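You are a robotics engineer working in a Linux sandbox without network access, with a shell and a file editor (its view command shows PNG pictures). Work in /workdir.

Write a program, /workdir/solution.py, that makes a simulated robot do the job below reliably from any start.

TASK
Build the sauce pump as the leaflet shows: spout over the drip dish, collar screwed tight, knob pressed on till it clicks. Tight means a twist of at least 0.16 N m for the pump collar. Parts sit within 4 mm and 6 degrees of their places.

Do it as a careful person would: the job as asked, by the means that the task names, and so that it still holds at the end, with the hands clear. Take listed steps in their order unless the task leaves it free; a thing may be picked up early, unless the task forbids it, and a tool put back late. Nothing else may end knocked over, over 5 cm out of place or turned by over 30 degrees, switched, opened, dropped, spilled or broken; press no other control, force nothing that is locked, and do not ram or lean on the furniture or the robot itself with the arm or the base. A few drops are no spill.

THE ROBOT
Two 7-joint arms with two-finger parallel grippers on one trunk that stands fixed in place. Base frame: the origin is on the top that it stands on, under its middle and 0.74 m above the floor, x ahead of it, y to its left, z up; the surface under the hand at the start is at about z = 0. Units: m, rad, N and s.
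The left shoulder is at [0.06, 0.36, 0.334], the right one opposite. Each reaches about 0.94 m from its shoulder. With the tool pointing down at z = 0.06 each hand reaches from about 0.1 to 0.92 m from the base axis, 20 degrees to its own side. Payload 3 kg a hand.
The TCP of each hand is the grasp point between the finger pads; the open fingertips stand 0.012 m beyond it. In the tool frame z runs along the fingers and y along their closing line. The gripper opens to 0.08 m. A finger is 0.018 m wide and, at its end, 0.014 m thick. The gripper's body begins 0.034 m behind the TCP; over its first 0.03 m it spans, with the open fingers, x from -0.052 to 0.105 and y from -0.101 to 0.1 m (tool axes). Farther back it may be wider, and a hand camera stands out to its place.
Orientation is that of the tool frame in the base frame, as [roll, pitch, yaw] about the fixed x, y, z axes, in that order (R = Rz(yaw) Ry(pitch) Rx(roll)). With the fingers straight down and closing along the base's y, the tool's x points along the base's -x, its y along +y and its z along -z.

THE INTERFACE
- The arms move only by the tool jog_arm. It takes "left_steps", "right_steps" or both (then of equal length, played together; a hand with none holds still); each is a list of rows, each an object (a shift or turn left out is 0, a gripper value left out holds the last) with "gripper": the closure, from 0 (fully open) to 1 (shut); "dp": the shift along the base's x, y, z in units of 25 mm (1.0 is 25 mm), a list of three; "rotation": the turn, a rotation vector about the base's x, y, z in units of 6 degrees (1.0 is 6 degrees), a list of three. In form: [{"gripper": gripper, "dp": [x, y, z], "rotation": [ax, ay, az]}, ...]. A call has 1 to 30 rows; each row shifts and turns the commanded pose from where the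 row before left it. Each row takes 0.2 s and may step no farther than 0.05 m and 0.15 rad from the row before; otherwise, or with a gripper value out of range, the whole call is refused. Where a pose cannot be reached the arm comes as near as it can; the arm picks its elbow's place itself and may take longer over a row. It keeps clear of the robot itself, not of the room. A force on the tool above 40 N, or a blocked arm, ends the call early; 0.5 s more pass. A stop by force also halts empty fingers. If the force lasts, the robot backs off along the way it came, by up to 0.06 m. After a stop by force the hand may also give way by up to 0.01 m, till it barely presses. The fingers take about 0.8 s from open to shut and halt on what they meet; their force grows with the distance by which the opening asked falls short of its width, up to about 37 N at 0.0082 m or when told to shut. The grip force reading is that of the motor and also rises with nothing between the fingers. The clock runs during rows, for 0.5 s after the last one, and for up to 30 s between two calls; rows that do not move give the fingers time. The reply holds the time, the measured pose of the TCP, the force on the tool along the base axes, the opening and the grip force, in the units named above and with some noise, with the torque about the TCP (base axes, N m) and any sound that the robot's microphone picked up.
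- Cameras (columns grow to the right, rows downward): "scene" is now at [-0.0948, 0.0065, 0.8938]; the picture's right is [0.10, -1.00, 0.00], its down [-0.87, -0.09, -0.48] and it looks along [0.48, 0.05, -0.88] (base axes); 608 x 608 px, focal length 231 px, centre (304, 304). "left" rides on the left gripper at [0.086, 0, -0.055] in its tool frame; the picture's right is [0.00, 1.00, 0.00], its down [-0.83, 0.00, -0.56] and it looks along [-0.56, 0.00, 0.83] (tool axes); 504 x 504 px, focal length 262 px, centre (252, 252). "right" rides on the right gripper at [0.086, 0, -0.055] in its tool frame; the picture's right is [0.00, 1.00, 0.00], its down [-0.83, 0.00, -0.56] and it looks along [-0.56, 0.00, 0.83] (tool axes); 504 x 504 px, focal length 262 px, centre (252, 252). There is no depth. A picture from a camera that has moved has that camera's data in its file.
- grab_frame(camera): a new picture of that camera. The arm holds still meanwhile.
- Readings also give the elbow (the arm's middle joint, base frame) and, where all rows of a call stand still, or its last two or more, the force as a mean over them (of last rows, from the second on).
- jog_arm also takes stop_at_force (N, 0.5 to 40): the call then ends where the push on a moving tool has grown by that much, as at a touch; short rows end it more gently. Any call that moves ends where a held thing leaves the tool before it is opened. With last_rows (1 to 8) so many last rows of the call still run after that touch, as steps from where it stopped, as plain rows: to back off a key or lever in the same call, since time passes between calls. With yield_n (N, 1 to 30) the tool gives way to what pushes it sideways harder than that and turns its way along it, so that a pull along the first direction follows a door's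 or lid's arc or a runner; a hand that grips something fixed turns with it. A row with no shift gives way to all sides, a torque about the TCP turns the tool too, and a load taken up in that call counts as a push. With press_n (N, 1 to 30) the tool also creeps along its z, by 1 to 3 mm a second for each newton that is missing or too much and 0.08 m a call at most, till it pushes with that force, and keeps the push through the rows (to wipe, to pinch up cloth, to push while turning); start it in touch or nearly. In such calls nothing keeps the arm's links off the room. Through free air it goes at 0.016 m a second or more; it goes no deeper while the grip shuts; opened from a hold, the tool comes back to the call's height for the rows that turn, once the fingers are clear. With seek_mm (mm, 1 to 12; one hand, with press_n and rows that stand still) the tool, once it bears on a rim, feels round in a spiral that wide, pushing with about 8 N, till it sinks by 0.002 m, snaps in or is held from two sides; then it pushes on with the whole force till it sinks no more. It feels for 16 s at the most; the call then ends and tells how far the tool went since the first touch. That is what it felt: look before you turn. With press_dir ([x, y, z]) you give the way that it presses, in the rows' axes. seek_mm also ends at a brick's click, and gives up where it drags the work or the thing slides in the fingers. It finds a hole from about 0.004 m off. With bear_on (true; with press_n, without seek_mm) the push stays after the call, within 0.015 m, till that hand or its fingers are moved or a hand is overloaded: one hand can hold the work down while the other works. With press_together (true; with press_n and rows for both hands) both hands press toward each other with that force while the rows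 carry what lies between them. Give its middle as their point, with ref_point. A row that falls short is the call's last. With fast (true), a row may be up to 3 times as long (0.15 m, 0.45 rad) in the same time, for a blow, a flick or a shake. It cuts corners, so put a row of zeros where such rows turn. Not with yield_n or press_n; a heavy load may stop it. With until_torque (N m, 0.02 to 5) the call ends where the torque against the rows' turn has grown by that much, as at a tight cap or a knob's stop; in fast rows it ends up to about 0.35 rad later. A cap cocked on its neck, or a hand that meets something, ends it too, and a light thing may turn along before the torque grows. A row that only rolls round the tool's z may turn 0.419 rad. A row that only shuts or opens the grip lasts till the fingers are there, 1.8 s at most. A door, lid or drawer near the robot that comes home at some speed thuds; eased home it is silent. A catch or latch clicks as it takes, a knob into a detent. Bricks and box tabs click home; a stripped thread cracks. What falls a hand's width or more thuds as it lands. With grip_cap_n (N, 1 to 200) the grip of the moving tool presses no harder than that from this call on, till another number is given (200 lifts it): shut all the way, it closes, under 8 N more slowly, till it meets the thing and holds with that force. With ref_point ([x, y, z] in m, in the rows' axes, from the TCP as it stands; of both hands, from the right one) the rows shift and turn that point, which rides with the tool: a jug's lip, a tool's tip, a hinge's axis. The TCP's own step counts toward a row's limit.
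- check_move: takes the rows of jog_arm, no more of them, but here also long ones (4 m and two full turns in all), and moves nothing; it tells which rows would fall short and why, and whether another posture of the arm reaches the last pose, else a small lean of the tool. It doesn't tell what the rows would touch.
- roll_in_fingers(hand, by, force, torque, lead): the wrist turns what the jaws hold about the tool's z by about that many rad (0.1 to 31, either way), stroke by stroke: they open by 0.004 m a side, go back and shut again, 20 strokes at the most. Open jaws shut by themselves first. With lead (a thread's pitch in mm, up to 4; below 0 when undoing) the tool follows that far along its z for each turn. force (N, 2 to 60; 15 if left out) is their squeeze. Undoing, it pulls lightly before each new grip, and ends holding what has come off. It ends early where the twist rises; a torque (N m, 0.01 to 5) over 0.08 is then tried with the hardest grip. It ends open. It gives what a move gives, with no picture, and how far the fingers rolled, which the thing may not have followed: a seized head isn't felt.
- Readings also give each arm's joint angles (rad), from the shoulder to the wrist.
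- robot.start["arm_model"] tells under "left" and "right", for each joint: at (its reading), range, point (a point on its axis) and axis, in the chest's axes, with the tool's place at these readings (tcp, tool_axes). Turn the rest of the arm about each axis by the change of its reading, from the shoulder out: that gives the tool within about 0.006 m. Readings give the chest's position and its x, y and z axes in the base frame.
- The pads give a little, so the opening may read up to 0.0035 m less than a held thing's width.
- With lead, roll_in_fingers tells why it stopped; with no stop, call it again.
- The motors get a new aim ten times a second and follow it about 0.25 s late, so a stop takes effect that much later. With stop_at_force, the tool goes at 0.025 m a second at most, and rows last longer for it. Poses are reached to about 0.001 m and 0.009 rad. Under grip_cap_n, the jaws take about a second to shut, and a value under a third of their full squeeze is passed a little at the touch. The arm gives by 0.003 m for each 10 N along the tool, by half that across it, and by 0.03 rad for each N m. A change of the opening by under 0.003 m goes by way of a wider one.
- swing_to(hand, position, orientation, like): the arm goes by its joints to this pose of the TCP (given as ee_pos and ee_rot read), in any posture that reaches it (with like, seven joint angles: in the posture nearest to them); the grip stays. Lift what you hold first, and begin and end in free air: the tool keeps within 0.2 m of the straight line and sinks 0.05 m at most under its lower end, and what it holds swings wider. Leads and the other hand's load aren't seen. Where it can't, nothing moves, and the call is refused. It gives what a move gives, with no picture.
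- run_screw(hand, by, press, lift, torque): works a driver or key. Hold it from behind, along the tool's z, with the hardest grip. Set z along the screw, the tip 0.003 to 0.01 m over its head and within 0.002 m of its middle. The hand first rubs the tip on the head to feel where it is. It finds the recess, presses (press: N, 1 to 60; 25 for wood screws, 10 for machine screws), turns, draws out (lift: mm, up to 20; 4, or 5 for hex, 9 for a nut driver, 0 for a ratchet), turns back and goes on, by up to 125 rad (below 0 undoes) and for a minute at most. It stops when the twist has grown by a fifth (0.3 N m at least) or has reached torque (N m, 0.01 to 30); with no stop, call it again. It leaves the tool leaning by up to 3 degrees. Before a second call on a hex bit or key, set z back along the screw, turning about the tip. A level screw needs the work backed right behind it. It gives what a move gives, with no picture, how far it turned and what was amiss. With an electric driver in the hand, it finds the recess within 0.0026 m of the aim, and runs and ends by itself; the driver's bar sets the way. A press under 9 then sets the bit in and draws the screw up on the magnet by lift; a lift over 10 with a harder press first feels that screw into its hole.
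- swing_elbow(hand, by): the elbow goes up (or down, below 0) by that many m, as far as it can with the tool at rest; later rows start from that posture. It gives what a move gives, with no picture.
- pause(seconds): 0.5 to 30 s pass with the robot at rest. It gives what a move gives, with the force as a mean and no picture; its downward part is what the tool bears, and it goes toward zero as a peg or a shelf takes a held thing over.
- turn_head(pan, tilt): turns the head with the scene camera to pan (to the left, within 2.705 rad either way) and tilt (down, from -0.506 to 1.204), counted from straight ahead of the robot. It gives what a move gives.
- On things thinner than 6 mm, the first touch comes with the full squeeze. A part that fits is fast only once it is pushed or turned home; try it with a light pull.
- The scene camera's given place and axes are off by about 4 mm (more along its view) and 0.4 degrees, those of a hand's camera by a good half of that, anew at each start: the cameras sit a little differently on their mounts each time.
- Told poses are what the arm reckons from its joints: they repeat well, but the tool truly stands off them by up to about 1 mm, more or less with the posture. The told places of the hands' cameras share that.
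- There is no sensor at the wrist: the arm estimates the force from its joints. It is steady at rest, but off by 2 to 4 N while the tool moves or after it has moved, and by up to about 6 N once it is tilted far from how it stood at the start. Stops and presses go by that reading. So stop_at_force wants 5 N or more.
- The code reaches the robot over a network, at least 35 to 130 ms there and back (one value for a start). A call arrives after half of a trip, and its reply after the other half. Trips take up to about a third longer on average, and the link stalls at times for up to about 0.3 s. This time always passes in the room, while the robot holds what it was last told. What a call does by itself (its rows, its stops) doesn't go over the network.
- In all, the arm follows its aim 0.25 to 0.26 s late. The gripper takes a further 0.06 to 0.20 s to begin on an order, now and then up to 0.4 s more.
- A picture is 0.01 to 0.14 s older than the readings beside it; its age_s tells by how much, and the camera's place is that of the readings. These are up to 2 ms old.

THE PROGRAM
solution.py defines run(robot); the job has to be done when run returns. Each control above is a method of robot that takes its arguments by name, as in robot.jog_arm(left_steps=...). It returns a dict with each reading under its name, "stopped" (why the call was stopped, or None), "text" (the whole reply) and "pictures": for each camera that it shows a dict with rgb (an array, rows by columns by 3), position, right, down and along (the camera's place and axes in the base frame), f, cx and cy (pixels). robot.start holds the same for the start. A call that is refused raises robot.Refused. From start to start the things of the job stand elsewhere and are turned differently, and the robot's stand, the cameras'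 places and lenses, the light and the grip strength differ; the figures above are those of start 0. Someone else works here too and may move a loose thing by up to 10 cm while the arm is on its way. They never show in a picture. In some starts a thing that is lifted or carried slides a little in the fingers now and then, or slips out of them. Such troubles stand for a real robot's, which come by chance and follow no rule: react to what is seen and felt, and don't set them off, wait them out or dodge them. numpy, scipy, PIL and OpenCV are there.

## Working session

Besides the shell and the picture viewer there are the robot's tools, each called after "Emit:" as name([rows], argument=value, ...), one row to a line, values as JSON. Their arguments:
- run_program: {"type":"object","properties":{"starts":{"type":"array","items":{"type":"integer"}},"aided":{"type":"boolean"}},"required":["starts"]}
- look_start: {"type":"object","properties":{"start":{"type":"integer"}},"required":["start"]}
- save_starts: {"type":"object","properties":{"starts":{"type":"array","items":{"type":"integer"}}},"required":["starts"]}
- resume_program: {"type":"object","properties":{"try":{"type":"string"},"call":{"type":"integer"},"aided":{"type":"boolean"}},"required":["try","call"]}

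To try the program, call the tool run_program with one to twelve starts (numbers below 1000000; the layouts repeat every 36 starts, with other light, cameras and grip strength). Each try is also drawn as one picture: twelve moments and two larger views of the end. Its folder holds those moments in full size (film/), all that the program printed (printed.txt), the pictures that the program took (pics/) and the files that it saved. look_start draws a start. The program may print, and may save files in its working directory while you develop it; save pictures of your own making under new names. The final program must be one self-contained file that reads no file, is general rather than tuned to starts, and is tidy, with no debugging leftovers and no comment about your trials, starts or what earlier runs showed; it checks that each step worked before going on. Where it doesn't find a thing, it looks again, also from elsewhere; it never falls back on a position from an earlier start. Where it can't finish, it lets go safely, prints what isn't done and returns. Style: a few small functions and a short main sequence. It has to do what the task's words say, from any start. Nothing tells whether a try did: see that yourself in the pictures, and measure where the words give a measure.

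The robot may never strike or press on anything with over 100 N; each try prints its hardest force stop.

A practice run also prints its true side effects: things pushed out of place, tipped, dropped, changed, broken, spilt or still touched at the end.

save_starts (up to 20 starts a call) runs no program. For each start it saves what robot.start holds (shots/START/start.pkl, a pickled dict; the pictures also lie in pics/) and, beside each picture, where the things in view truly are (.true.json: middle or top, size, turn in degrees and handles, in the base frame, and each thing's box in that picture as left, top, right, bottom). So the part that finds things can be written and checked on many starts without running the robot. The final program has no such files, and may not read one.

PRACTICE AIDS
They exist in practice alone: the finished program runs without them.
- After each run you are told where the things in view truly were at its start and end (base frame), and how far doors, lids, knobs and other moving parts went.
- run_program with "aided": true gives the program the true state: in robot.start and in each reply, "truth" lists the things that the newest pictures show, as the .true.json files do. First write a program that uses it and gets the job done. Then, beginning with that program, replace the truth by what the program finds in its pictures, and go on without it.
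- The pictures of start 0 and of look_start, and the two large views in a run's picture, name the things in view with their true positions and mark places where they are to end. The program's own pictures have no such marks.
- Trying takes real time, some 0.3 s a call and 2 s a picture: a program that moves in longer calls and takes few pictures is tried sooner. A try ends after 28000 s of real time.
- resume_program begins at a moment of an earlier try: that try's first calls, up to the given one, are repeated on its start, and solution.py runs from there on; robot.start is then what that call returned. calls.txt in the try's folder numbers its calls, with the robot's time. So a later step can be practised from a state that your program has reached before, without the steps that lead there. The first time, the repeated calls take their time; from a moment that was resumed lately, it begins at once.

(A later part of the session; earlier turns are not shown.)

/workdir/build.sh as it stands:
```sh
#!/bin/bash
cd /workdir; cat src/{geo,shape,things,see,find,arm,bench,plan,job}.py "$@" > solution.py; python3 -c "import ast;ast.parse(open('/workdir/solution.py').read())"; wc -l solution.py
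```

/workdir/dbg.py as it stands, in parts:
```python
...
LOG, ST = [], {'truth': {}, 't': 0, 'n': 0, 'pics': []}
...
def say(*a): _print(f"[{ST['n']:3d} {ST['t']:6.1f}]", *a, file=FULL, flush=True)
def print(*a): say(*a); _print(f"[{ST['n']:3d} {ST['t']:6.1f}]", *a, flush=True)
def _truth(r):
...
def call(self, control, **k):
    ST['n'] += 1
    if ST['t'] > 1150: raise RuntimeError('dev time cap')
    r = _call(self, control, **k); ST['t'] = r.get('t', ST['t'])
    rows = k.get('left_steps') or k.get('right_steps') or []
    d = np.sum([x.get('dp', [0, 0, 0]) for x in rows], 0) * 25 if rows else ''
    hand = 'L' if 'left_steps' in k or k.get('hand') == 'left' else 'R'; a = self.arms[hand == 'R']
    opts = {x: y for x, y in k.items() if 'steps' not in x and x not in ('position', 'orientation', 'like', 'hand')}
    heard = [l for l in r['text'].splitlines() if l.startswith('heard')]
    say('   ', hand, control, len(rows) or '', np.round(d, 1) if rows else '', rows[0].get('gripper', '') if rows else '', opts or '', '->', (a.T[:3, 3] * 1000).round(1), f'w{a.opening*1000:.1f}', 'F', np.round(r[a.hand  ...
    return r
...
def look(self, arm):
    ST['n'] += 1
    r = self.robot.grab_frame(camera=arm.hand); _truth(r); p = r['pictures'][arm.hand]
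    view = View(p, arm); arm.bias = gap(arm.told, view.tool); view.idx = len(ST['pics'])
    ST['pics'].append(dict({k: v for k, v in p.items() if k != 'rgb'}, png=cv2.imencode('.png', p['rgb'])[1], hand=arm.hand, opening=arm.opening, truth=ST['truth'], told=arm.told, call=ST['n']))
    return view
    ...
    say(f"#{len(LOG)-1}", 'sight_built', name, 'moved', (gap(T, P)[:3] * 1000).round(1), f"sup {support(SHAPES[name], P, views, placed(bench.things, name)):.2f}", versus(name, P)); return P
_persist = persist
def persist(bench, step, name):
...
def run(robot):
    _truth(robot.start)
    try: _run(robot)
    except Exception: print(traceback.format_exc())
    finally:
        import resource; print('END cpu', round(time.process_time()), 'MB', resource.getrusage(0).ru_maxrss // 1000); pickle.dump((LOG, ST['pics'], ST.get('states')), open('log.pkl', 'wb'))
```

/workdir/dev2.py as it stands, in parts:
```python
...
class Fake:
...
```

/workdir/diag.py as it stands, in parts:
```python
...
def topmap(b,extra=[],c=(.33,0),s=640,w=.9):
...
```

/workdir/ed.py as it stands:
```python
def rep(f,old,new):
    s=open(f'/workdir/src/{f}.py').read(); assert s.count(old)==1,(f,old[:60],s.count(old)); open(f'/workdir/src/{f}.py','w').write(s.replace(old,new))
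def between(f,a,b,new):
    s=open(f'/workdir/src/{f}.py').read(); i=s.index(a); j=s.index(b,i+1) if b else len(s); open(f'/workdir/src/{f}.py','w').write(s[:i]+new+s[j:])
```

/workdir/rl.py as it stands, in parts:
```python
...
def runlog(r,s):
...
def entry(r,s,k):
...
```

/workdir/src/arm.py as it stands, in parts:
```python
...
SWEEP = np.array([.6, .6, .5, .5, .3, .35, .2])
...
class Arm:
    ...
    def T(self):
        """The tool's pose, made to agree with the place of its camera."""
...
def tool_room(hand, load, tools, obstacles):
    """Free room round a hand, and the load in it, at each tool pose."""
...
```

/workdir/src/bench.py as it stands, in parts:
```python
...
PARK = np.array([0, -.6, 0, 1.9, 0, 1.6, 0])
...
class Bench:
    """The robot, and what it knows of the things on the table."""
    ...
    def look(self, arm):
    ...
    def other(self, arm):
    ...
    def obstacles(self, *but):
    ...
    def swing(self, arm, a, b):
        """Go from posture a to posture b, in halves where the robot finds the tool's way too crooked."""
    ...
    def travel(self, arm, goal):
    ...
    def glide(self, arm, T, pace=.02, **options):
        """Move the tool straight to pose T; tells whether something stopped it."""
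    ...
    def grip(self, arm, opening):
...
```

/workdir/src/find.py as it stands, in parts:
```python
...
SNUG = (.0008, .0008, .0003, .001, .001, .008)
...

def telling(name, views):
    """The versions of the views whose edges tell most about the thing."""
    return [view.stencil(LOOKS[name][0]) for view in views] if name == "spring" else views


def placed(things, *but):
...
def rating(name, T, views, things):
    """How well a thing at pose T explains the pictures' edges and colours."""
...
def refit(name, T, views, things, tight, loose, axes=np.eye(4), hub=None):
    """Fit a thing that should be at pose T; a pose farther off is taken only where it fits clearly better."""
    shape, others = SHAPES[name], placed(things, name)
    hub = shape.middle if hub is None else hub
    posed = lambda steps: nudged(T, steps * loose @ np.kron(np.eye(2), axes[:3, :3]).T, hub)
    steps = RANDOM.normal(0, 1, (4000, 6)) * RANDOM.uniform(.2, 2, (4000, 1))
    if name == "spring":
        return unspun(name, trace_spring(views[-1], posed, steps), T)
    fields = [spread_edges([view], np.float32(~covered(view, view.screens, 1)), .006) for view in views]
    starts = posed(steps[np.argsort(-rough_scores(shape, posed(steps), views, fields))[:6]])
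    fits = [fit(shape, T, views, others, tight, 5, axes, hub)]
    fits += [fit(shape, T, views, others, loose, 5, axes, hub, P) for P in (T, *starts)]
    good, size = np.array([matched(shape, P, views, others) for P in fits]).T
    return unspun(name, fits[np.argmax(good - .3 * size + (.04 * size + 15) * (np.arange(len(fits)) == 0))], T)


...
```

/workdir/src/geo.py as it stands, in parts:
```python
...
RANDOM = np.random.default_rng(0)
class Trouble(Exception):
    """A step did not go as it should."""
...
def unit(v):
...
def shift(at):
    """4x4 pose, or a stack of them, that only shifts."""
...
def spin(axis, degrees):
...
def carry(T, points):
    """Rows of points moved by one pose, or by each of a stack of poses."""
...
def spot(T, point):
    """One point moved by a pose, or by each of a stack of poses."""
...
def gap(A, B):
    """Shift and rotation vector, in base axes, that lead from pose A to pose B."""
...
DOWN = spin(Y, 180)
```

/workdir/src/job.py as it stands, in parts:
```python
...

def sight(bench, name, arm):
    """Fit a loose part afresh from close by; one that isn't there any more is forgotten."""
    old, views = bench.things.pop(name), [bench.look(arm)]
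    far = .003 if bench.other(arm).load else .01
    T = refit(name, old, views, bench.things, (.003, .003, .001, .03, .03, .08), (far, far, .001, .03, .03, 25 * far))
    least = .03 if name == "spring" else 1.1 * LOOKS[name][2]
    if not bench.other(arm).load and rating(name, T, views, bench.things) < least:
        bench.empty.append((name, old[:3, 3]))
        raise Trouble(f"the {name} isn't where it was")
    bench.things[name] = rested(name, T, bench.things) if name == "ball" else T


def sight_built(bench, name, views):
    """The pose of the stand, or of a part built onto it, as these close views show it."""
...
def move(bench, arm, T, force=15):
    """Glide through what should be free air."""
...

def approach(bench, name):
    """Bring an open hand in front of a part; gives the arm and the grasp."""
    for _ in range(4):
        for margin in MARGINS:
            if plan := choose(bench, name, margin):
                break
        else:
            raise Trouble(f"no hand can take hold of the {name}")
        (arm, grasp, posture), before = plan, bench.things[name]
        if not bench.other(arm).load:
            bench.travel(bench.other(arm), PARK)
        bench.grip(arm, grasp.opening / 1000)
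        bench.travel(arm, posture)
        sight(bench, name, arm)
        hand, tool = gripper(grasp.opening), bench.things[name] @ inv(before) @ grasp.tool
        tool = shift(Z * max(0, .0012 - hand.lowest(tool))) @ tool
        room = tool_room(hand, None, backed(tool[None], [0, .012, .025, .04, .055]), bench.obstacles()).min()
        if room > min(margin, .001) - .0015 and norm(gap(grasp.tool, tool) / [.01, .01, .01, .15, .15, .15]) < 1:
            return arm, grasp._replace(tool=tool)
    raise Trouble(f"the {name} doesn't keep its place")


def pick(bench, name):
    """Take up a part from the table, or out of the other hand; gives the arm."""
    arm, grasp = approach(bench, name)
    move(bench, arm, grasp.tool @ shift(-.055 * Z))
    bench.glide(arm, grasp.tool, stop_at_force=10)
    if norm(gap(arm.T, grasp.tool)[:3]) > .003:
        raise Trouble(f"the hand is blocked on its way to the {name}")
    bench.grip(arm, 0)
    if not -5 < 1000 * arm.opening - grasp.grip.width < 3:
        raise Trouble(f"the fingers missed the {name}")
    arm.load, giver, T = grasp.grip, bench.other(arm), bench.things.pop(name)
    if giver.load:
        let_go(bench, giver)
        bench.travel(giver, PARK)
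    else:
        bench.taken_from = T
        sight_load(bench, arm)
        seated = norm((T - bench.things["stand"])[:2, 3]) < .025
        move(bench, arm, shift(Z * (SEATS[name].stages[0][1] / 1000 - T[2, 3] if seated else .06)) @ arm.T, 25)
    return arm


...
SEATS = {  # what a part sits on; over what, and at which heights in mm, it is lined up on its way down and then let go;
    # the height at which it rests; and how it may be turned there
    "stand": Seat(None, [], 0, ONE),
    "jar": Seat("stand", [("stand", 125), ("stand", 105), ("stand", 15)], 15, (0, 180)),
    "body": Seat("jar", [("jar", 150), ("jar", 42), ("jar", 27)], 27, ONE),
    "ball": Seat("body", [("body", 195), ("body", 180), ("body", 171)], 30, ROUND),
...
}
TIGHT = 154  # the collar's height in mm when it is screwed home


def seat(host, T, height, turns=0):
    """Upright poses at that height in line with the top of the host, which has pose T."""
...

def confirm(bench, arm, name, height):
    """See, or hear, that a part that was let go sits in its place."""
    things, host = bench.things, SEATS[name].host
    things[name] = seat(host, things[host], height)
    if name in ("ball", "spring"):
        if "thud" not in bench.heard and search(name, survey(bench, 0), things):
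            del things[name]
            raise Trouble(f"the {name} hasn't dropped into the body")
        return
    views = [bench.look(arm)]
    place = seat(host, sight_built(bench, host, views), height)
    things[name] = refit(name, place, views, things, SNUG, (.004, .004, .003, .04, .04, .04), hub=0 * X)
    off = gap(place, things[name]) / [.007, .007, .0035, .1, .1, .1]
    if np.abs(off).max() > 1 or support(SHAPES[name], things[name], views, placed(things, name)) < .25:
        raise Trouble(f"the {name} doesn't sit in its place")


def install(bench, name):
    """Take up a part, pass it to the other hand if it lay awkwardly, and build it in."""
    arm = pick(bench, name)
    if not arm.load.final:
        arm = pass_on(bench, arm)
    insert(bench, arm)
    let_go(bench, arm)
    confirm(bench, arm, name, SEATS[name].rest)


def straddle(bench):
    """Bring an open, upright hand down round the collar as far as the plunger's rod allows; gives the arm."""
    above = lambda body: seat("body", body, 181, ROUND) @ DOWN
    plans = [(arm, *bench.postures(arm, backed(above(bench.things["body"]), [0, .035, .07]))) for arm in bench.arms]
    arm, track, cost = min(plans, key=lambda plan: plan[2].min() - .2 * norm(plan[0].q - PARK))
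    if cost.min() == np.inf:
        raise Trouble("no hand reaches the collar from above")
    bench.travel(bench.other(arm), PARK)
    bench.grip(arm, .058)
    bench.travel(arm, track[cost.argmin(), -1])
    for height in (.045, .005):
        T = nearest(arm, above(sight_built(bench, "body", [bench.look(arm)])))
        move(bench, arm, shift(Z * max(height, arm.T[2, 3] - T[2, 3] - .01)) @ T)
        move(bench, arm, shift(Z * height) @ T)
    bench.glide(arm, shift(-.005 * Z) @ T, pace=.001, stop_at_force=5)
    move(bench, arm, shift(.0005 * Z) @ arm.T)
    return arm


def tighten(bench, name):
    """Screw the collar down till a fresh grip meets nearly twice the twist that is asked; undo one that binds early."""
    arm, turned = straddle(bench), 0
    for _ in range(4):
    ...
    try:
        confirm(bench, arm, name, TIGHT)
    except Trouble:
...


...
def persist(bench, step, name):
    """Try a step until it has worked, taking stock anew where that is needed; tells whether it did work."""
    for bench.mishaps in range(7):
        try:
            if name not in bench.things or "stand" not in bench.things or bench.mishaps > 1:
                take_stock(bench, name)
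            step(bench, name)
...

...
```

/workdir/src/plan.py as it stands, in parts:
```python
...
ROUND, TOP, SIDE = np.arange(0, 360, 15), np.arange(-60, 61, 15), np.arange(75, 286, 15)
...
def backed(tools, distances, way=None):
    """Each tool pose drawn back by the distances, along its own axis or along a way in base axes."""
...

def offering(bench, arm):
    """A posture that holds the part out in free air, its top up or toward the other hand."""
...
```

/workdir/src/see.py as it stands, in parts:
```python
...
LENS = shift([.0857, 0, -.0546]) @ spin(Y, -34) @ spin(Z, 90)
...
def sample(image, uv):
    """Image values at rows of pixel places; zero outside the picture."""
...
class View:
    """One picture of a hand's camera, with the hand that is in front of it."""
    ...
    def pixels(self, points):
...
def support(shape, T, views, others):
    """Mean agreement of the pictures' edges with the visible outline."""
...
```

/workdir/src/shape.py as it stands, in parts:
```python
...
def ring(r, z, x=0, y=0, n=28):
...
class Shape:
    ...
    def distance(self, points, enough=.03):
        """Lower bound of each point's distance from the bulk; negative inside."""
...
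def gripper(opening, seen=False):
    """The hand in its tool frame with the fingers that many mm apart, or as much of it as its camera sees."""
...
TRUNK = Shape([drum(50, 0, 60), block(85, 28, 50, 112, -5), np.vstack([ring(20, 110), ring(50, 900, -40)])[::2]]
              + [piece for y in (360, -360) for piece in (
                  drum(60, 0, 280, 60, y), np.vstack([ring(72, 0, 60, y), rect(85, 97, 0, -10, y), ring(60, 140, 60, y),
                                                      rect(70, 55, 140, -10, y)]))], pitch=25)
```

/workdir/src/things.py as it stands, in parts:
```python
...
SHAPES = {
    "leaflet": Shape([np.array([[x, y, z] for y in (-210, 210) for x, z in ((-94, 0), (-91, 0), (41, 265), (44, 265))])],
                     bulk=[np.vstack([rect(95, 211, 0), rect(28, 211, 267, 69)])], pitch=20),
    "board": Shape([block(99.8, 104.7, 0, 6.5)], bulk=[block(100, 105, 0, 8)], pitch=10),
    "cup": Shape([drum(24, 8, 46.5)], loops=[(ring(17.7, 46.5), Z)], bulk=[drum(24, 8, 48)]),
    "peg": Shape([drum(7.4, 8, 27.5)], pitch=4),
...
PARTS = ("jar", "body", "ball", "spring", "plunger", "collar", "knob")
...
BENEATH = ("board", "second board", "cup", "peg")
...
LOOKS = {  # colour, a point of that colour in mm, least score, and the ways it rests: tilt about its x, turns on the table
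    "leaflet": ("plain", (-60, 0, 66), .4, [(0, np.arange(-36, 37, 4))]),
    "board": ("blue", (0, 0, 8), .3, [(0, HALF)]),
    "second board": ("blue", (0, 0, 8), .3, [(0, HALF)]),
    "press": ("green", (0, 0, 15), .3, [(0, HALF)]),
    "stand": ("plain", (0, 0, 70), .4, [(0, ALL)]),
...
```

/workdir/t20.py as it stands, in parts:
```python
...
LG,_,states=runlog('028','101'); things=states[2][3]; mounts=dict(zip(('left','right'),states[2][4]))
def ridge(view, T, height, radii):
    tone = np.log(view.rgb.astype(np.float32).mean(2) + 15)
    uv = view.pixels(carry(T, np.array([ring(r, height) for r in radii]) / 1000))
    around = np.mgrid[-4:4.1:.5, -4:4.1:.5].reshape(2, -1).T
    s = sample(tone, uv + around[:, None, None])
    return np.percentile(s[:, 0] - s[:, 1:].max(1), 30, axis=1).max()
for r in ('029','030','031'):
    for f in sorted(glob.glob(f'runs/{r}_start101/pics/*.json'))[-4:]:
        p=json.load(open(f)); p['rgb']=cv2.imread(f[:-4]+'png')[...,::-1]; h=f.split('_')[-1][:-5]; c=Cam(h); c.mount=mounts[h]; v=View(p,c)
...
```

```bash
cd /workdir && cat > p1.py <<'E'
exec(open('ed.py').read())
rep('find','good - .3 * size + (.04','good - .5 * size + (.04')
rep('find','''def telling(name, views):''','''def ridge(view, T, height, radii):
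    """How much brighter the first of some rings round the axis of pose T is than the others; sizes in mm."""
    uv = view.pixels(carry(T, np.array([ring(r, height) for r in radii]) / 1000))
    tone = sample(np.log(np.float32(view.rgb).mean(2) + 15), uv + np.mgrid[-4:4.1:.5, -4:4.1:.5].T.reshape(-1, 1, 1, 2))
    return np.percentile(tone[:, 0] - tone[:, 1:].max(1), 30, axis=1).max()


def telling(name, views):''')
rep('job','''    if not bench.other(arm).load and rating(name, T, views, bench.things) < least:
''','''    clear = support(SHAPES[name], T, views, placed(bench.things)) > .6 and name != "ball"
    if not (clear or bench.other(arm).load or rating(name, T, views, bench.things) > least):
''')
rep('job','least = .03 if','least = .06 if')
rep('job','''def sight(bench, name, arm):''','''def reach(bench, paths, price=0):
    """Bring the handier arm to the end of the easiest of these paths of tool poses, the other one parked; gives the arm."""
    price = price + np.where(tool_room(gripper(80), None, paths[:, -1], bench.obstacles()) > .008, 0, np.inf)
    plans = [(arm, *bench.postures(arm, paths)) for arm in bench.arms]
    plans = [(arm, track[:, -1], cost + price + .5 * norm((track[:, -1] - arm.q) * SWEEP, axis=1)) for arm, track, cost in plans]
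    arm, postures, cost = min(plans, key=lambda plan: plan[2].min())
    if cost.min() == np.inf:
        raise Trouble("no hand gets near enough")
    bench.travel(bench.other(arm), PARK)
    bench.travel(arm, postures[cost.argmin()])
    return arm


def peer(bench, point, tilt, past=()):
    """A close view of a point, that many degrees off the upright, and if possible from another side than the past views."""
    eyes = shift(point) @ spin(Z, ROUND) @ spin(Y, -tilt) @ shift((.13 + tilt / 1000) * Z)
    price = sum(2 * np.maximum(unit(eyes[:, :2, 3] - point[:2]) @ unit(view.T[:2, 3] - point[:2]), 0) for view in past)
    return bench.look(reach(bench, (eyes @ spin(Y, 25) @ DOWN @ shift(-LENS[:3, 3]))[:, None], price))


def sight(bench, name, arm):''')
rep('job','''    if norm(gap(arm.T, grasp.tool)[:3]) > .003:
        raise Trouble(f"the hand is blocked on its way to the {name}")
''','''    if norm(gap(arm.T, grasp.tool)[:3]) > .006:
        raise Trouble(f"the hand is blocked on its way to the {name}")
''')
rep('job','''    arm.load, giver, T = grasp.grip, bench.other(arm), bench.things.pop(name)
''','''    giver, T = bench.other(arm), bench.things.pop(name)
    arm.load = grasp.grip._replace(pose=shift(Z * (inv(arm.T) @ grasp.tool)[2, 3]) @ grasp.grip.pose)
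''')
between('job','def confirm(','def install(','''def confirm(bench, name, height, views=()):
    """See that a part sits in its place; one that is seen a little beside it is noted there."""
    things, host = bench.things, SEATS[name].host
    things[name] = place = seat(host, things[host], height)
    if name in IN_BORE:
        *rings, least = IN_BORE[name]
        seen = ridge(peer(bench, spot(things[host], .14 * Z), 0), things[host], *rings) > least
    else:
        views = [*views, peer(bench, spot(place, SHAPES[name].corners[:, 2].max() * Z), 55, views)]
        place = seat(host, sight_built(bench, host, views), height)
        things[name] = refit(name, place, views, things, SNUG, (.004, .004, .003, .04, .04, .04), hub=0 * X)
        seen = support(SHAPES[name], things[name], views, placed(things, name)) > .3
    if not seen:
        del things[name]
        raise Trouble(f"the {name} isn't seen in its place")
    if np.abs(gap(place, things[name]) / [.007, .007, .0035, .1, .1, .1]).max() > 1:
        raise Trouble(f"the {name} doesn't sit in its place")


def landed(bench, name):
    """Has a part that got lost fallen into its place? A knob that has must still be pressed on."""
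    with suppress(Trouble):
        confirm(bench, name, SEATS[name].rest)
        return name != "knob"


''')
rep('job','    confirm(bench, arm, name, SEATS[name].rest)\n','    confirm(bench, name, SEATS[name].rest, [bench.look(arm)])\n')
rep('job','confirm(bench, arm, name, TIGHT)','confirm(bench, name, TIGHT, [bench.look(arm)])')
rep('job','''TIGHT = 154  # the collar's height in mm when it is screwed home
''','''TIGHT = 154  # the collar's height in mm when it is screwed home
IN_BORE = {"ball": (13, (0, 4), .6), "spring": (76, (11.8, 9.8, 13.8), .3)}  # the ring of light that shows each down the bore
''')
between('job','    plans = [(arm, *bench.postures(arm, backed(above','    for height in (.045','''    arm = reach(bench, backed(above(bench.things["body"]), [0, .035, .07]))
    bench.grip(arm, .058)
''')
rep('job','''        try:
            if name not in bench.things or "stand"''','''        try:
            if bench.mishaps and name not in bench.things and SEATS[name].host in bench.things and landed(bench, name):
                return True
            if name not in bench.things or "stand"''')
E
python3 p1.py && ./build.sh && cat > t25.py <<'E'
# support of a part that is not there, in its seat, versus one that is
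exec(open('rl.py').read().split("if __name__")[0]); cv2.setNumThreads(1)
runs=[(d.split('/')[1][:3],int(d.split('/')[1].split('start')[1])) for d in sorted(glob.glob('runs/02[78]_start*/log.pkl'))]
nxt={'jar':'body','body':'plunger','plunger':'collar','collar':'knob'}
for r,s in runs:
    LOG,pics,_=runlog(r,s); out=[]
    for k,e in enumerate(LOG):
        if e['kind']!='confirm': continue
        e,V=entry(r,s,k); n=e['name']; W=dict(e['things']); W[n]=e['P']
        out.append(f"{n[:3]} {support(SHAPES[n],e['P'],V,placed(W,n)):.2f}")
        if n in nxt:
            m=nxt[n]; h=SEATS[m].host; pl=seat(h,W[h],SEATS[m].rest); P=refit(m,pl,V,W,SNUG,(.004,.004,.003,.04,.04,.04),hub=0*X)
            out.append(f"({support(SHAPES[m],P,V,placed(W,m)):.2f}{'' if np.abs(gap(pl,P)/[.007,.007,.0035,.1,.1,.1]).max()>1 else '!'})")
    print(s,*out)
E
python3 t25.py
```

```text
1465 solution.py
2 jar 0.75 (0.32) bod 0.74 (0.14!) plu 0.48 (0.35) col 0.68 (0.78) col 0.81 (0.20!) kno 0.77
45 jar 0.75 (0.45) bod 0.83 (0.03!) plu 0.57 (0.22) col 0.67 (0.27) col 0.70 (0.32) kno 0.77
46 jar 0.79 (0.38) bod 0.65 (0.23!) plu 0.47 (0.25!) col 0.67 (0.75) col 0.71 (0.22) kno 0.81
54 jar 0.84 (0.44) bod 0.83 (0.23) plu 0.42 (0.38) col 0.70 (0.14!) col 0.56 (0.30) kno 0.73
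101 jar 0.76 (0.35) bod 0.67 (0.21!)
103 jar 0.78 (0.42) bod 0.76 (0.16!) plu 0.51 (0.32) col 0.78 (0.25) col 0.79 (0.28) kno 0.76
77 jar 0.88 (0.49) bod 0.75 (0.37!) plu 0.54 (0.40) col 0.87 (0.46) col 0.77 (0.22!) kno 0.69
80 jar 0.78 (0.41) bod 0.83 (0.03!) plu 0.47 (0.31) col 0.61 (0.76) col 0.69 (0.24!) kno 0.68
85 jar 0.82 (0.52) bod 0.77 (0.13!) plu 0.40 (0.38) col 0.73 (0.34) col 0.66 (0.24) kno 0.82
88 jar 0.68 (0.51) bod 0.70 (0.20!) plu 0.41 (0.34) col 0.81 (0.33) col 0.68 (0.24) kno 0.65
92 jar 0.68 (0.42) bod 0.71 (0.19!)
94 jar 0.86 (0.50!) bod 0.75 (0.27) bod 0.79 (0.08!) plu 0.54 (0.24!) col 0.73 (0.28) col 0.68 (0.25) kno 0.76
```

```bash
cd /workdir && cat > p2.py <<'E'
exec(open('ed.py').read())
rep('job','placed(things, name)) > .3\n','placed(things, name)) > 1.4 * LOOKS[name][2]\n')
rep('plan','''def offering(bench, arm):''','''def pushes(bench, name, count=6000):
    """Strokes of a shut hand, each from its end back, that shove a part aside; and how hemmed in each leaves the part."""
    shape, T, others = SHAPES[name], bench.things[name], [*bench.obstacles(name), (TRUNK, np.eye(4))]
    ways = spot(spin(Z, RANDOM.uniform(0, 360, count)), X)
    tips = carry(T, RANDOM.choice(shape.skin, count) * [.3, .3, 1]) - .04 * ways + Z * RANDOM.uniform(-.005, .008, (count, 1))
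    tools = shift(tips) @ spin(Z, RANDOM.uniform(0, 360, count)) @ spin(Y, RANDOM.uniform(-60, 60, count)) @ DOWN @ shift(-.012 * Z)
    paths = np.concatenate([shift(ways[:, None] * [[.065], [.045], [.02]]) @ tools[:, None], backed(tools, [0, .02, .045, .07])], 1)
    shoved = shift(ways[:, None] * [[.02], [.045]] + .009 * Z) @ T
    free = np.flatnonzero(tool_room(gripper(0), None, paths[:, 3:], [*others, (shape, T)]).min(1) > .003)
    free = free[tool_room(gripper(0), None, paths[free, :3], others).min(1) > .003]
    free = free[(tool_room(shape, None, shoved[free], others).min(1) > -.004) & (shape.room(T, gripper(0), paths[free, 1]) < -.002)]
    ends = spot(shoved[free, 1], shape.middle) + .04 * Z
    room = np.min([other.distance(carry(inv(P), ends), .2) for other, P in bench.obstacles(name, *BENEATH) + others[-1:]], 0)
    best = np.argsort(-room)[:150]
    return paths[free[best]], -50 * room[best]


def offering(bench, arm):''')
rep('plan','(shape.room(T, gripper(0), paths[free, 1]) < -.002)','(gripper(0).room(paths[free, 1], shape, T) < -.002)')
rep('job','''def approach(bench, name):''','''def dislodge(bench, name):
    """Shove a part that lies too hemmed in to be grasped toward free table."""
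    paths, price = pushes(bench, name)
    if len(paths):
        arm = reach(bench, paths, price)
        end, *_, start = paths[norm(gap(arm.T, paths[:, -1]), axis=1).argmin(), :4]
        bench.grip(arm, 0)
        move(bench, arm, start, 8)
        del bench.things[name]
        bench.glide(arm, end, stop_at_force=8)
        move(bench, arm, arm.T @ shift(-.07 * Z))


def approach(bench, name):''')
rep('job','''        else:
            raise Trouble(f"no hand can take hold''','''        else:
            if bench.mishaps and not any(arm.load for arm in bench.arms):
                dislodge(bench, name)
            raise Trouble(f"no hand can take hold''')
rep('job','for bench.mishaps in range(7)','for bench.mishaps in range(9)')
E
python3 p2.py && ./build.sh && cat > t21.py <<'E'
exec(open('diag.py').read())
exec(open('rl.py').read().split("if __name__")[0].split('\n',2)[2])
LG,pics,states=runlog('028','92')
b=Bench(Fake(92%36)); b.things.update(states[-1][3])
b.things['spring']=shift([.128,-.009,.0128])@spin(Z,84)@spin(X,90)
for a in b.arms: swing(b,a,0,PARK)
t0=time.time(); paths,price=pushes(b,'spring'); print(len(paths),time.time()-t0)
for p,c in list(zip(paths,price))[:8]: print(p[3,:3,3],p[0,:3,3]-p[3,:3,3],p[3,:3,2],c)
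arm=reach(b,paths,price); p=paths[norm(gap(arm.T,paths[:,-1]),axis=1).argmin()]; print(arm.hand,p[3,:3,3],p[0,:3,3]-p[3,:3,3],p[3,:3,2],time.time()-t0)
import os
if os.path.exists('v/a.png'): os.remove('v/a.png')
cv2.imwrite('v/a.png',topmap(b,[(gripper(0),p[0]),(gripper(0),p[3])],c=(.25,0),w=.6,s=700))
E
python3 t21.py
```

```text
1497 solution.py
0 4.782840251922607Traceback (most recent call last):
  File "/workdir/t21.py", line 9, in <module>
    arm=reach(b,paths,price); p=paths[norm(gap(arm.T,paths[:,-1]),axis=1).argmin()]; print(arm.hand,p[3,:3,3],p[0,:3,3]-p[3,:3,3],p[3,:3,2],time.time()-t0)
  File "job.py", line 64, in reach
  File "job.py", line 64, in <lambda>
    return umr_minimum(a, axis, None, out, keepdims, initial, where)
ValueError: zero-size array to reduction operation minimum which has no identity
```

View /workdir/v/a.png

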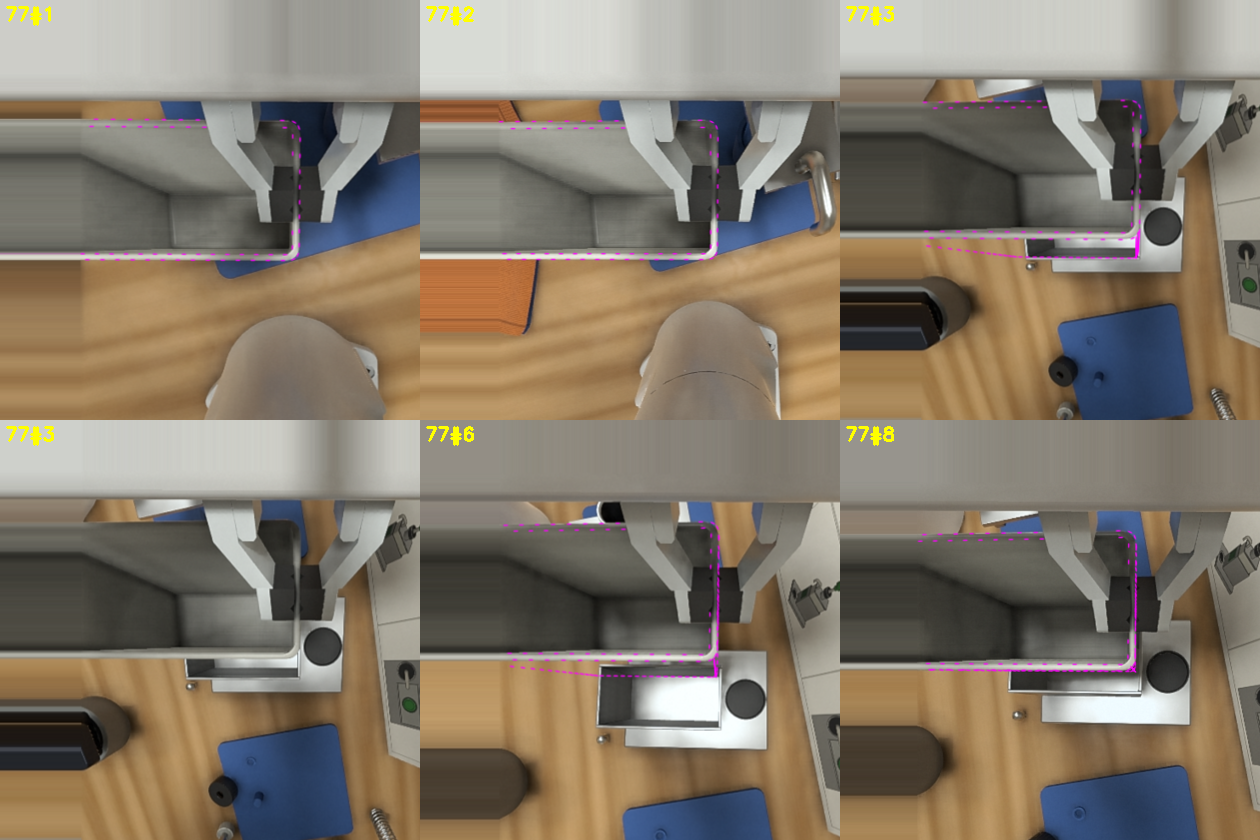

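```bash
cd /workdir && cat > t26.py <<'E'
exec(open('t21.py').read().split('t0=time.time()')[0])
bench=b; name='spring'; count=6000
shape, T, others = SHAPES[name], bench.things[name], [*bench.obstacles(name), (TRUNK, np.eye(4))]
for mode in ('push','drag'):
    ways = spot(spin(Z, RANDOM.uniform(0, 360, count)), X)
    if mode=='push': tips = carry(T, RANDOM.choice(shape.skin, count) * [.3, .3, 1]) - .04 * ways + Z * RANDOM.uniform(-.005, .012, (count, 1))
    else: tips = carry(T, RANDOM.choice(shape.skin, count) * [0, 0, 1]) + Z * .0128
    tools = shift(tips) @ spin(Z, RANDOM.uniform(0, 360, count)) @ spin(Y, RANDOM.uniform(-45, 45, count)) @ DOWN @ shift(-.012 * Z)
    paths = np.concatenate([shift(ways[:, None] * [[.065], [.045], [.02]]) @ tools[:, None], backed(tools, [0, .02, .045, .07])], 1)
    shoved = shift(ways[:, None] * [[.02], [.045]] + .009 * Z) @ T
    a=tool_room(gripper(0), None, paths[:, 3:], [*others]+[(shape, T)]*(mode=='push')).min(1) > .003
    c=tool_room(gripper(0), None, paths[:, :3], others).min(1) > .003
    d=tool_room(shape, None, shoved, others).min(1) > -.004
    e=gripper(0).room(paths[:, 1], shape, T) < (-.002 if mode=='push' else 1)
    print(mode,a.sum(),c.sum(),d.sum(),e.sum(),(a&c).sum(),(a&c&d).sum(),(a&c&d&e).sum(), np.histogram(np.degrees(np.arctan2(ways[:,1],ways[:,0]))[a&c&d&e],12,(-180,180))[0])
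E
python3 t26.py
```

```text
push 207 3 3142 5680 0 0 0 [0 0 0 0 0 0 0 0 0 0 0 0]
drag 143 137 3136 6000 48 48 48 [ 4  7 13  7  7 10  0  0  0  0  0  0]
```

```bash
cd /workdir && cat > p3.py <<'E'
exec(open('ed.py').read())
between('plan','def pushes(','def offering(','''def drags(bench, name):
    """Strokes of a shut hand, each from its end back, that drag a part by its top; and how hemmed in each leaves the part."""
    shape, T, trunk = SHAPES[name], bench.things[name], (TRUNK, np.eye(4))
    skin, others = carry(T, shape.skin), [*bench.obstacles(name), trunk]
    headings, turns, slants = RANDOM.uniform(-1, 1, (3, 6000)) * [[180], [180], [40]]
    tips = RANDOM.choice(skin[skin[:, 2] > skin[:, 2].max() - .002], len(turns))
    tools = shift(tips) @ spin(Z, turns) @ spin(Y, slants) @ DOWN @ shift(-.012 * Z)
    steps = shift(spot(spin(Z, headings), X)[:, None] * [[.07], [.045], [.02]])
    paths = np.concatenate([steps @ tools[:, None], backed(tools, [0, .035, .07])], 1)
    free = np.flatnonzero(tool_room(gripper(0), None, paths, others).min(1) > .003)
    free = free[tool_room(shape, None, shift(.009 * Z) @ steps[free, 1:] @ T, others).min(1) > -.004]
    ends = spot(steps[free, 1] @ T, shape.middle) + .04 * Z
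    room = np.min([other.distance(carry(inv(P), ends), .2) for other, P in [*bench.obstacles(name, *BENEATH), trunk]], 0)
    best = np.argsort(-room)[:150]
    return paths[free[best]], -100 * room[best]


''')
between('job','def dislodge(','def approach(','''def dislodge(bench, name):
    """Drag a part that lies too hemmed in to be grasped toward free table."""
    paths, price = drags(bench, name)
    if len(paths):
        arm = reach(bench, paths, price)
        end, _, _, start, _, _ = paths[norm(gap(arm.T, paths[:, -1]), axis=1).argmin()]
        bench.grip(arm, 0)
        move(bench, arm, shift(.012 * Z) @ start)
        del bench.things[name]
        bench.glide(arm, shift(-.003 * Z) @ start, pace=.001, stop_at_force=5)
        bench.glide(arm, end @ inv(start) @ arm.T, pace=.004, stop_at_force=15)
        move(bench, arm, arm.T @ shift(-.07 * Z))


''')
E
python3 p3.py && sed -i 's/pushes(/drags(/' t21.py && rm -f v/a.png && python3 t21.py
python3 - <<'E'
s=open('/workdir/dbg.py').read()
s=s.replace("raise RuntimeError('dev time cap')","raise SystemExit('dev time cap')").replace("except Exception: print(traceback","except BaseException: print(traceback").replace("ST['t'] > 1150","ST['t'] > 1300")
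s=s.replace("view = View(p, arm); arm.bias = gap(arm.told, view.tool); view.idx","view = View(p, arm); arm.bias = gap(arm.told, view.tool); o = self.other(arm); view.screens += [(o.shape(), o.T)] if o.load else []; view.idx")
s=s.replace("_persist = persist","""_ridge = ridge
def ridge(view, T, height, radii):
    say('ridge', 'pic', view.idx, {n: round(float(_ridge(view, T, *v[:2])), 2) for n, v in IN_BORE.items()}); return _ridge(view, T, height, radii)
_persist = persist""")
open('/workdir/dbg.py','w').write(s)
E
cat > exp.py <<'E'

def run(robot):
    b = Bench(robot); _truth(robot.start)
    LG, _, states = pickle.load(open('/workdir/runs/028_start92/log.pkl','rb'))
    b.things.update(states[-1][3]); b.things['spring']=shift([.128,-.009,.0128])@spin(Z,84)@spin(X,90); b.built += PARTS[:3]
    for arm, m in zip(b.arms, states[-1][4]): arm.mount = m
    try:
        dislodge(b, 'spring')
        print(persist(b, install, 'spring'))
    except BaseException: print(traceback.format_exc())
    pickle.dump((LOG, ST['pics'], ST.get('states')), open('log.pkl', 'wb'))
E
./build.sh dbg.py exp.py; sed -n '120,126p' runs/028_start92/calls.txt
```

```text
43 6.346790552139282
[ 0.1965 -0.0241  0.0361] [-0.0054 -0.0698  0.    ] [-0.0319  0.1956 -0.9802] -5.6759872
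[ 0.1921 -0.0206  0.0366] [ 0.001 -0.07   0.   ] [ 0.0556  0.3994 -0.9151] -5.6454325
[ 0.1919 -0.0282  0.0342] [ 0.0021 -0.07    0.    ] [ 0.0223  0.5704 -0.8211] -5.6361876
[ 0.1315 -0.0131  0.0346] [-0.0211 -0.0668  0.    ] [-0.266   0.5742 -0.7743] -5.587726
[ 0.1707 -0.0193  0.0359] [-0.0223 -0.0663  0.    ] [-0.1231  0.4991 -0.8578] -5.5697107
[ 0.1859 -0.0201  0.0364] [-0.0224 -0.0663  0.    ] [-0.0801  0.4232 -0.9025] -5.569326
[ 0.2003 -0.0254  0.0357] [-0.0268 -0.0647  0.    ] [ 0.1638  0.4755 -0.8643] -5.493392
[ 0.1294 -0.0196  0.035 ] [ 0.0234 -0.066   0.    ] [-0.1659  0.4195 -0.8925] -5.236259
left [ 0.1919 -0.0282  0.0342] [ 0.0021 -0.07    0.    ] [ 0.0223  0.5704 -0.8211] 6.692819833755493
1580 solution.py
120 225.8 s swing_to
121 225.9 s grab_frame
122 228.3 s swing_to
123 228.4 s grab_frame
124 230.9 s swing_to
125 263.5 s swing_to
126 263.6 s grab_frame
```

View /workdir/v/a.png

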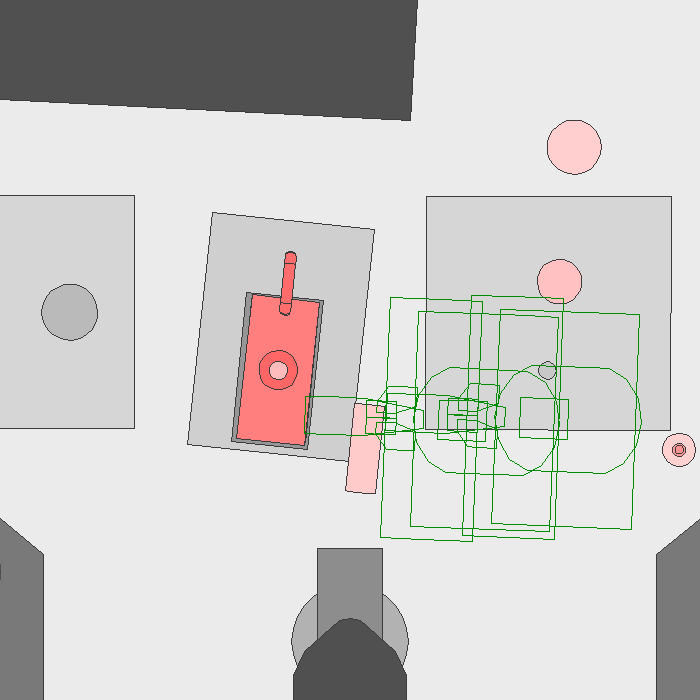

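Emit:
resume_program(try="028_start92", call=124, aided=true)

```text
start 92: the program ran to its end; ended at 1032 s after 297 calls; force stops 0; side effects: none; picture: runs/032_start92/film.png
truly, at the start (base frame, m): pump stand middle [0.261, 0.059, 0.05], turned 84.0 degrees; sauce jar middle [0.328, 0.363, 0.066], turned -159.0 degrees; pump body middle [0.261, 0.24, 0.078], turned -90.0 degrees; pump spring middle [0.144, -0.074, 0.012], turned 90.0 degrees; pump plunger middle [0.165, -0.282, 0.052], turned 13.0 degrees; pump collar middle [0.424, -0.192, 0.009], turned -73.0 degrees; pump knob middle [0.309, -0.18, 0.023], turned -147.0 degrees; pump leaflet middle [0.553, 0.154, 0.133], turned -93.0 degrees; pump jar board middle [0.282, 0.29, 0.024], turned -90.0 degrees
truly, at the end (base frame, m): pump stand middle [0.261, 0.059, 0.05], turned 84.0 degrees; sauce jar middle [0.233, 0.062, 0.073], turned -96.0 degrees; pump body middle [0.254, 0.06, 0.097], turned 84.0 degrees; pump spring middle [0.166, -0.021, 0.012], turned 83.0 degrees; pump plunger middle [0.165, -0.282, 0.052], turned 13.0 degrees; pump collar middle [0.424, -0.192, 0.009], turned -73.0 degrees; pump knob middle [0.309, -0.18, 0.023], turned -147.0 degrees; pump parts board middle [0.282, -0.17, 0.014], turned -90.0 degrees; press base middle [0.382, -0.49, 0.051], turned -90.0 degrees
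[ 28  289.0] Mishap: no hand can take hold of the spring.
[ 34  337.0] Mishap: no hand can take hold of the spring.
[ 72  433.3] Mishap: no hand can take hold of the spring.
[104  514.6] Mishap: no hand can take hold of the spring.
[140  609.5] Mishap: no hand can take hold of the spring.
[177  702.8] Mishap: no hand can take hold of the spring.
[221  840.0] Mishap: no hand can take hold of the spring.
[261  935.4] Mishap: no hand can take hold of the spring.
[294 1024.2] Mishap: no hand can take hold of the spring.
[297 1031.9] False
```

```bash
cd /workdir; W=170 ./lg 032 92 0 300 "jog|search spring|ridge" | grep -v "jog 1  " | head -70
```

```text
[3 244.6] L jog 3 [1.4 39.6 -45.] {saf 15} -> [191.5 -28.5 46.8] w0.0 F [1. -1.8 0.3] 
[4 248.1] L jog 16 [0.4 0.3 -15.6] {saf 5} -> [191.6 -28.8 35.5] w0.0 F [0.5 -1.1 1.] STOP14 force 
[5 252.2] L jog 18 [2.1 -70. 0.] {saf 15} -> [193.1 -98.9 35.8] w0.0 F [0.9 0.2 -0.3] 
[6 256.1] L jog 4 [-1.5 -39.8 57.6] {saf 15} -> [192.4 -138.1 92.9] w0.0 F [0.1 -1.2 0.5] 
[28 289.0] search spring 12 [0.128 -0.008 0.012] | err [-0.6 0.9 1.4] tilt 87.5/90 yaw 83/82.0
[31 326.4] L jog 4 [-14.4 41.1 -44.3] {saf 15} -> [182.6 -21.8 48.5] w0.0 F [1. -0.3 1.] 
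[32 329.4] L jog 15 [0.2 0.1 -14.2] {saf 5} -> [182.9 -22. 40.4] w0.0 F [0.4 -0.2 2.3] STOP12 force 
[33 333.6] L jog 18 [-8.5 -69.5 0.] {saf 15} -> [173.9 -91.5 40.2] w0.0 F [1.3 0. 1.4] 
[34 337.0] L jog 4 [13.9 -41. 55.] {saf 15} -> [187.7 -133. 95.6] w0.0 F [1.6 -0.1 0.2] 
[36 342.1] L jog 4 [13.9 -41. 55.] {saf 20} -> [201.5 -174.8 150.8] w11.0 F [0.5 -0.1 -0.1] 
[37 346.2] R jog 4 [-16.7 -0.4 68.] {saf 20} -> [414.8 -360.9 711.8] w79.6 F [-2.1 1. 0.5] 
[40 351.2] ridge pic 8 {ball 1.56, 'spring': -0.05}
[66 385.8] search spring 13 [0.128 -0.015 0.012] | err [0.7 1.5 1.8] tilt 86.9/90 yaw 84/82.0
[69 423.0] L jog 4 [-19.1 38.3 -44.4] {saf 15} -> [200.7 -23.4 49.1] w0.0 F [1.1 -1.1 0.9] 
[70 425.7] L jog 15 [-0.4 0.4 -14.8] {saf 5} -> [201.1 -23.4 40.2] w0.0 F [0.6 -0.4 1.6] STOP11 force 
[71 429.9] L jog 18 [-4.2 -69.9 0.] {saf 15} -> [197.1 -93.3 40.3] w0.0 F [0.6 0.5 0.9] 
[72 433.3] L jog 4 [18.5 -37.3 56.2] {saf 15} -> [215.7 -130.3 96.5] w0.0 F [-0.1 -1.3 -1.] 
[74 435.2] ridge pic 17 {ball 1.75, 'spring': -0.05}
[98 466.6] search spring 15 [0.129 -0.008 0.012] | err [0.5 1.7 1.5] tilt 87.4/90 yaw 84/83.0
[101 503.8] L jog 4 [-4.3 43.6 -43.] {saf 15} -> [204.6 -18.3 48.6] w0.0 F [0.7 -2.2 0.8] 
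[102 506.7] L jog 15 [-0.1 -0.2 -14.5] {saf 5} -> [205.2 -19.1 40.] w0.0 F [0.1 -1.8 2.1] STOP12 force 
[103 510.9] L jog 18 [-4.9 -69.8 0.] {saf 15} -> [199.4 -89.3 39.7] w0.0 F [1.8 -0.9 0.2] 
[104 514.6] L jog 4 [3.9 -43.8 54.5] {saf 15} -> [203.5 -132.5 94.4] w0.0 F [0.4 0.4 -0.2] 
[106 520.2] L jog 4 [3.9 -43.8 54.5] {saf 20} -> [207.6 -175.9 148.6] w11.0 F [0.4 0. 0.3] 
[107 523.6] R jog 4 [-17.2 0.3 67.9] {saf 20} -> [415.3 -359.8 712.] w79.6 F [-0.1 0.1 -2.2] 
[110 529.0] ridge pic 26 {ball 1.56, 'spring': -0.04}
[134 561.0] search spring 11 [0.129 -0.009 0.012] | err [0.8 0.9 1.3] tilt 89.1/90 yaw 84/83.0
[137 598.3] L jog 4 [-8. 38.9 -45.9] {saf 15} -> [204.5 -30.2 46.6] w0.0 F [1.2 -1.6 0.4] 
[138 602.0] L jog 15 [0.1 0.3 -14.7] {saf 5} -> [204.5 -30.2 34.6] w0.0 F [-0.3 -0.8 0.9] STOP15 force 
[139 606.1] L jog 18 [16.1 -68.1 -0.] {saf 15} -> [220.7 -99.1 34.7] w0.0 F [0.8 0.2 -0.6] 
[140 609.5] L jog 4 [7.4 -39. 57.7] {saf 15} -> [228.1 -137.9 92.] w0.0 F [0.3 -0.5 -0.5] 
[142 614.4] L jog 4 [7.7 -38.9 57.7] {saf 20} -> [235.4 -176.4 149.8] w11.0 F [1.1 -0.2 -0.8] 
[143 617.7] R jog 4 [-16.9 0.2 67.9] {saf 20} -> [416.1 -360. 712.1] w79.6 F [0.2 1.6 -0.1] 
[146 622.7] ridge pic 35 {ball 1.48, 'spring': -0.06}
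[171 654.8] search spring 9 [0.130 -0.007 0.012] | err [-0.4 -1.3 10.5] tilt 74.1/90 yaw 75/83.0
[174 691.7] L jog 4 [-10.1 30.6 -51.7] {saf 15} -> [193.8 -27.8 65.3] w0.0 F [1.2 -0.1 0.9] 
[175 695.2] L jog 15 [-0.6 -0. -14.2] {saf 5} -> [193.8 -27.7 52.2] w0.0 F [-0.2 0.1 0.9] 
[176 699.4] L jog 18 [-18.3 -67.6 0.] {saf 15} -> [175.9 -97. 52.] w0.0 F [0.3 0.7 -0.1] 
[177 702.8] L jog 4 [9.6 -30.4 62.3] {saf 15} -> [185.8 -126.9 114.2] w0.0 F [-0.3 0.2 0.1] 
[179 707.1] L jog 4 [9.7 -30.4 62.3] {saf 20} -> [194.8 -157.1 176.7] w11.0 F [0.3 -0.9 0.8] 
[180 710.5] R jog 4 [-16.8 -0.2 68.] {saf 20} -> [415.5 -360.9 712.4] w79.6 F [-0.4 1. -1.4] 
[184 715.9] ridge pic 44 {ball 1.93, 'spring': -0.04}
[208 750.2] search spring 9 [0.130 -0.011 0.018] | err [1.4 0.5 3.7] tilt 94.5/90 yaw 88/83.0
[218 829.4] L jog 4 [-14.9 38.3 -45.4] {saf 15} -> [169.3 -17.6 49.8] w0.0 F [1.4 -1.8 1.] 
[219 832.5] L jog 15 [0.4 -0.3 -14.9] {saf 5} -> [169.4 -18.9 40.6] w0.0 F [1.1 -0.9 1.8] STOP13 force 
[220 836.6] L jog 18 [2.4 -70. 0.] {saf 15} -> [171.1 -88.2 40.5] w0.0 F [1. -0.6 -0.4] 
[221 840.0] L jog 4 [13.4 -38.5 56.9] {saf 15} -> [184.1 -126.7 97.1] w0.0 F [1.2 1.1 -0.8] 
[223 844.9] L jog 4 [13.7 -38.4 56.9] {saf 20} -> [197.6 -165. 154.5] w11.0 F [1. -0.3 0.1] 
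[224 848.2] R jog 4 [-16.7 -0.4 68.] {saf 20} -> [415.6 -359.8 712.1] w79.6 F [-1.1 0.4 -1.7] 
[255 887.7] search spring 11 [0.129 -0.012 0.012] | err [0.5 2.2 1.6] tilt 87.1/90 yaw 85/83.0
[258 924.9] L jog 4 [-17.9 35.6 -46.5] {saf 15} -> [184. -25.9 50.7] w0.0 F [1.8 -1.1 0.9] 
[259 927.8] L jog 16 [0.4 0.5 -15.7] {saf 5} -> [184.1 -26.1 41.1] w0.0 F [0.8 -0.3 2.8] STOP11 force 
[260 932.0] L jog 18 [10.9 -69.1 0.] {saf 15} -> [194.4 -93.7 41.2] w0.0 F [1.6 0.4 1.1] 
[261 935.4] L jog 4 [16.8 -35.8 57.8] {saf 15} -> [211.8 -130. 98.7] w0.0 F [-1. 0.2 0.4] 
[263 937.2] ridge pic 62 {ball 1.83, 'spring': -0.06}
[288 976.3] search spring 14 [0.132 -0.019 0.012] | err [3.4 0.3 0.6] tilt 88.7/90 yaw 83/83.0
[291 1013.6] L jog 4 [-19.6 35.5 -45.7] {saf 15} -> [192.4 -29.8 48.6] w0.0 F [1.2 -0.5 0.6] 
[292 1016.7] L jog 16 [-0.2 -0.1 -15.1] {saf 5} -> [192.7 -30.3 40.4] w0.0 F [0.2 -0.4 0.9] STOP13 force 
[293 1020.8] L jog 18 [-27.5 -64.4 0.] {saf 15} -> [165.4 -94.4 40.2] w0.0 F [1.4 0.7 0.7] 
[294 1024.2] L jog 4 [18.9 -35.3 57.4] {saf 15} -> [183.9 -129.8 98.4] w0.0 F [0.8 0. -0.2] 
[296 1028.6] L jog 4 [19.1 -35.2 57.4] {saf 20} -> [203.2 -165.3 155.8] w11.0 F [-0.2 -1.1 -0.7] 
[297 1031.9] R jog 4 [-17. -0.1 67.9] {saf 20} -> [415.4 -359.4 712.1] w79.6 F [-1.5 1.6 -2.9] 
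```

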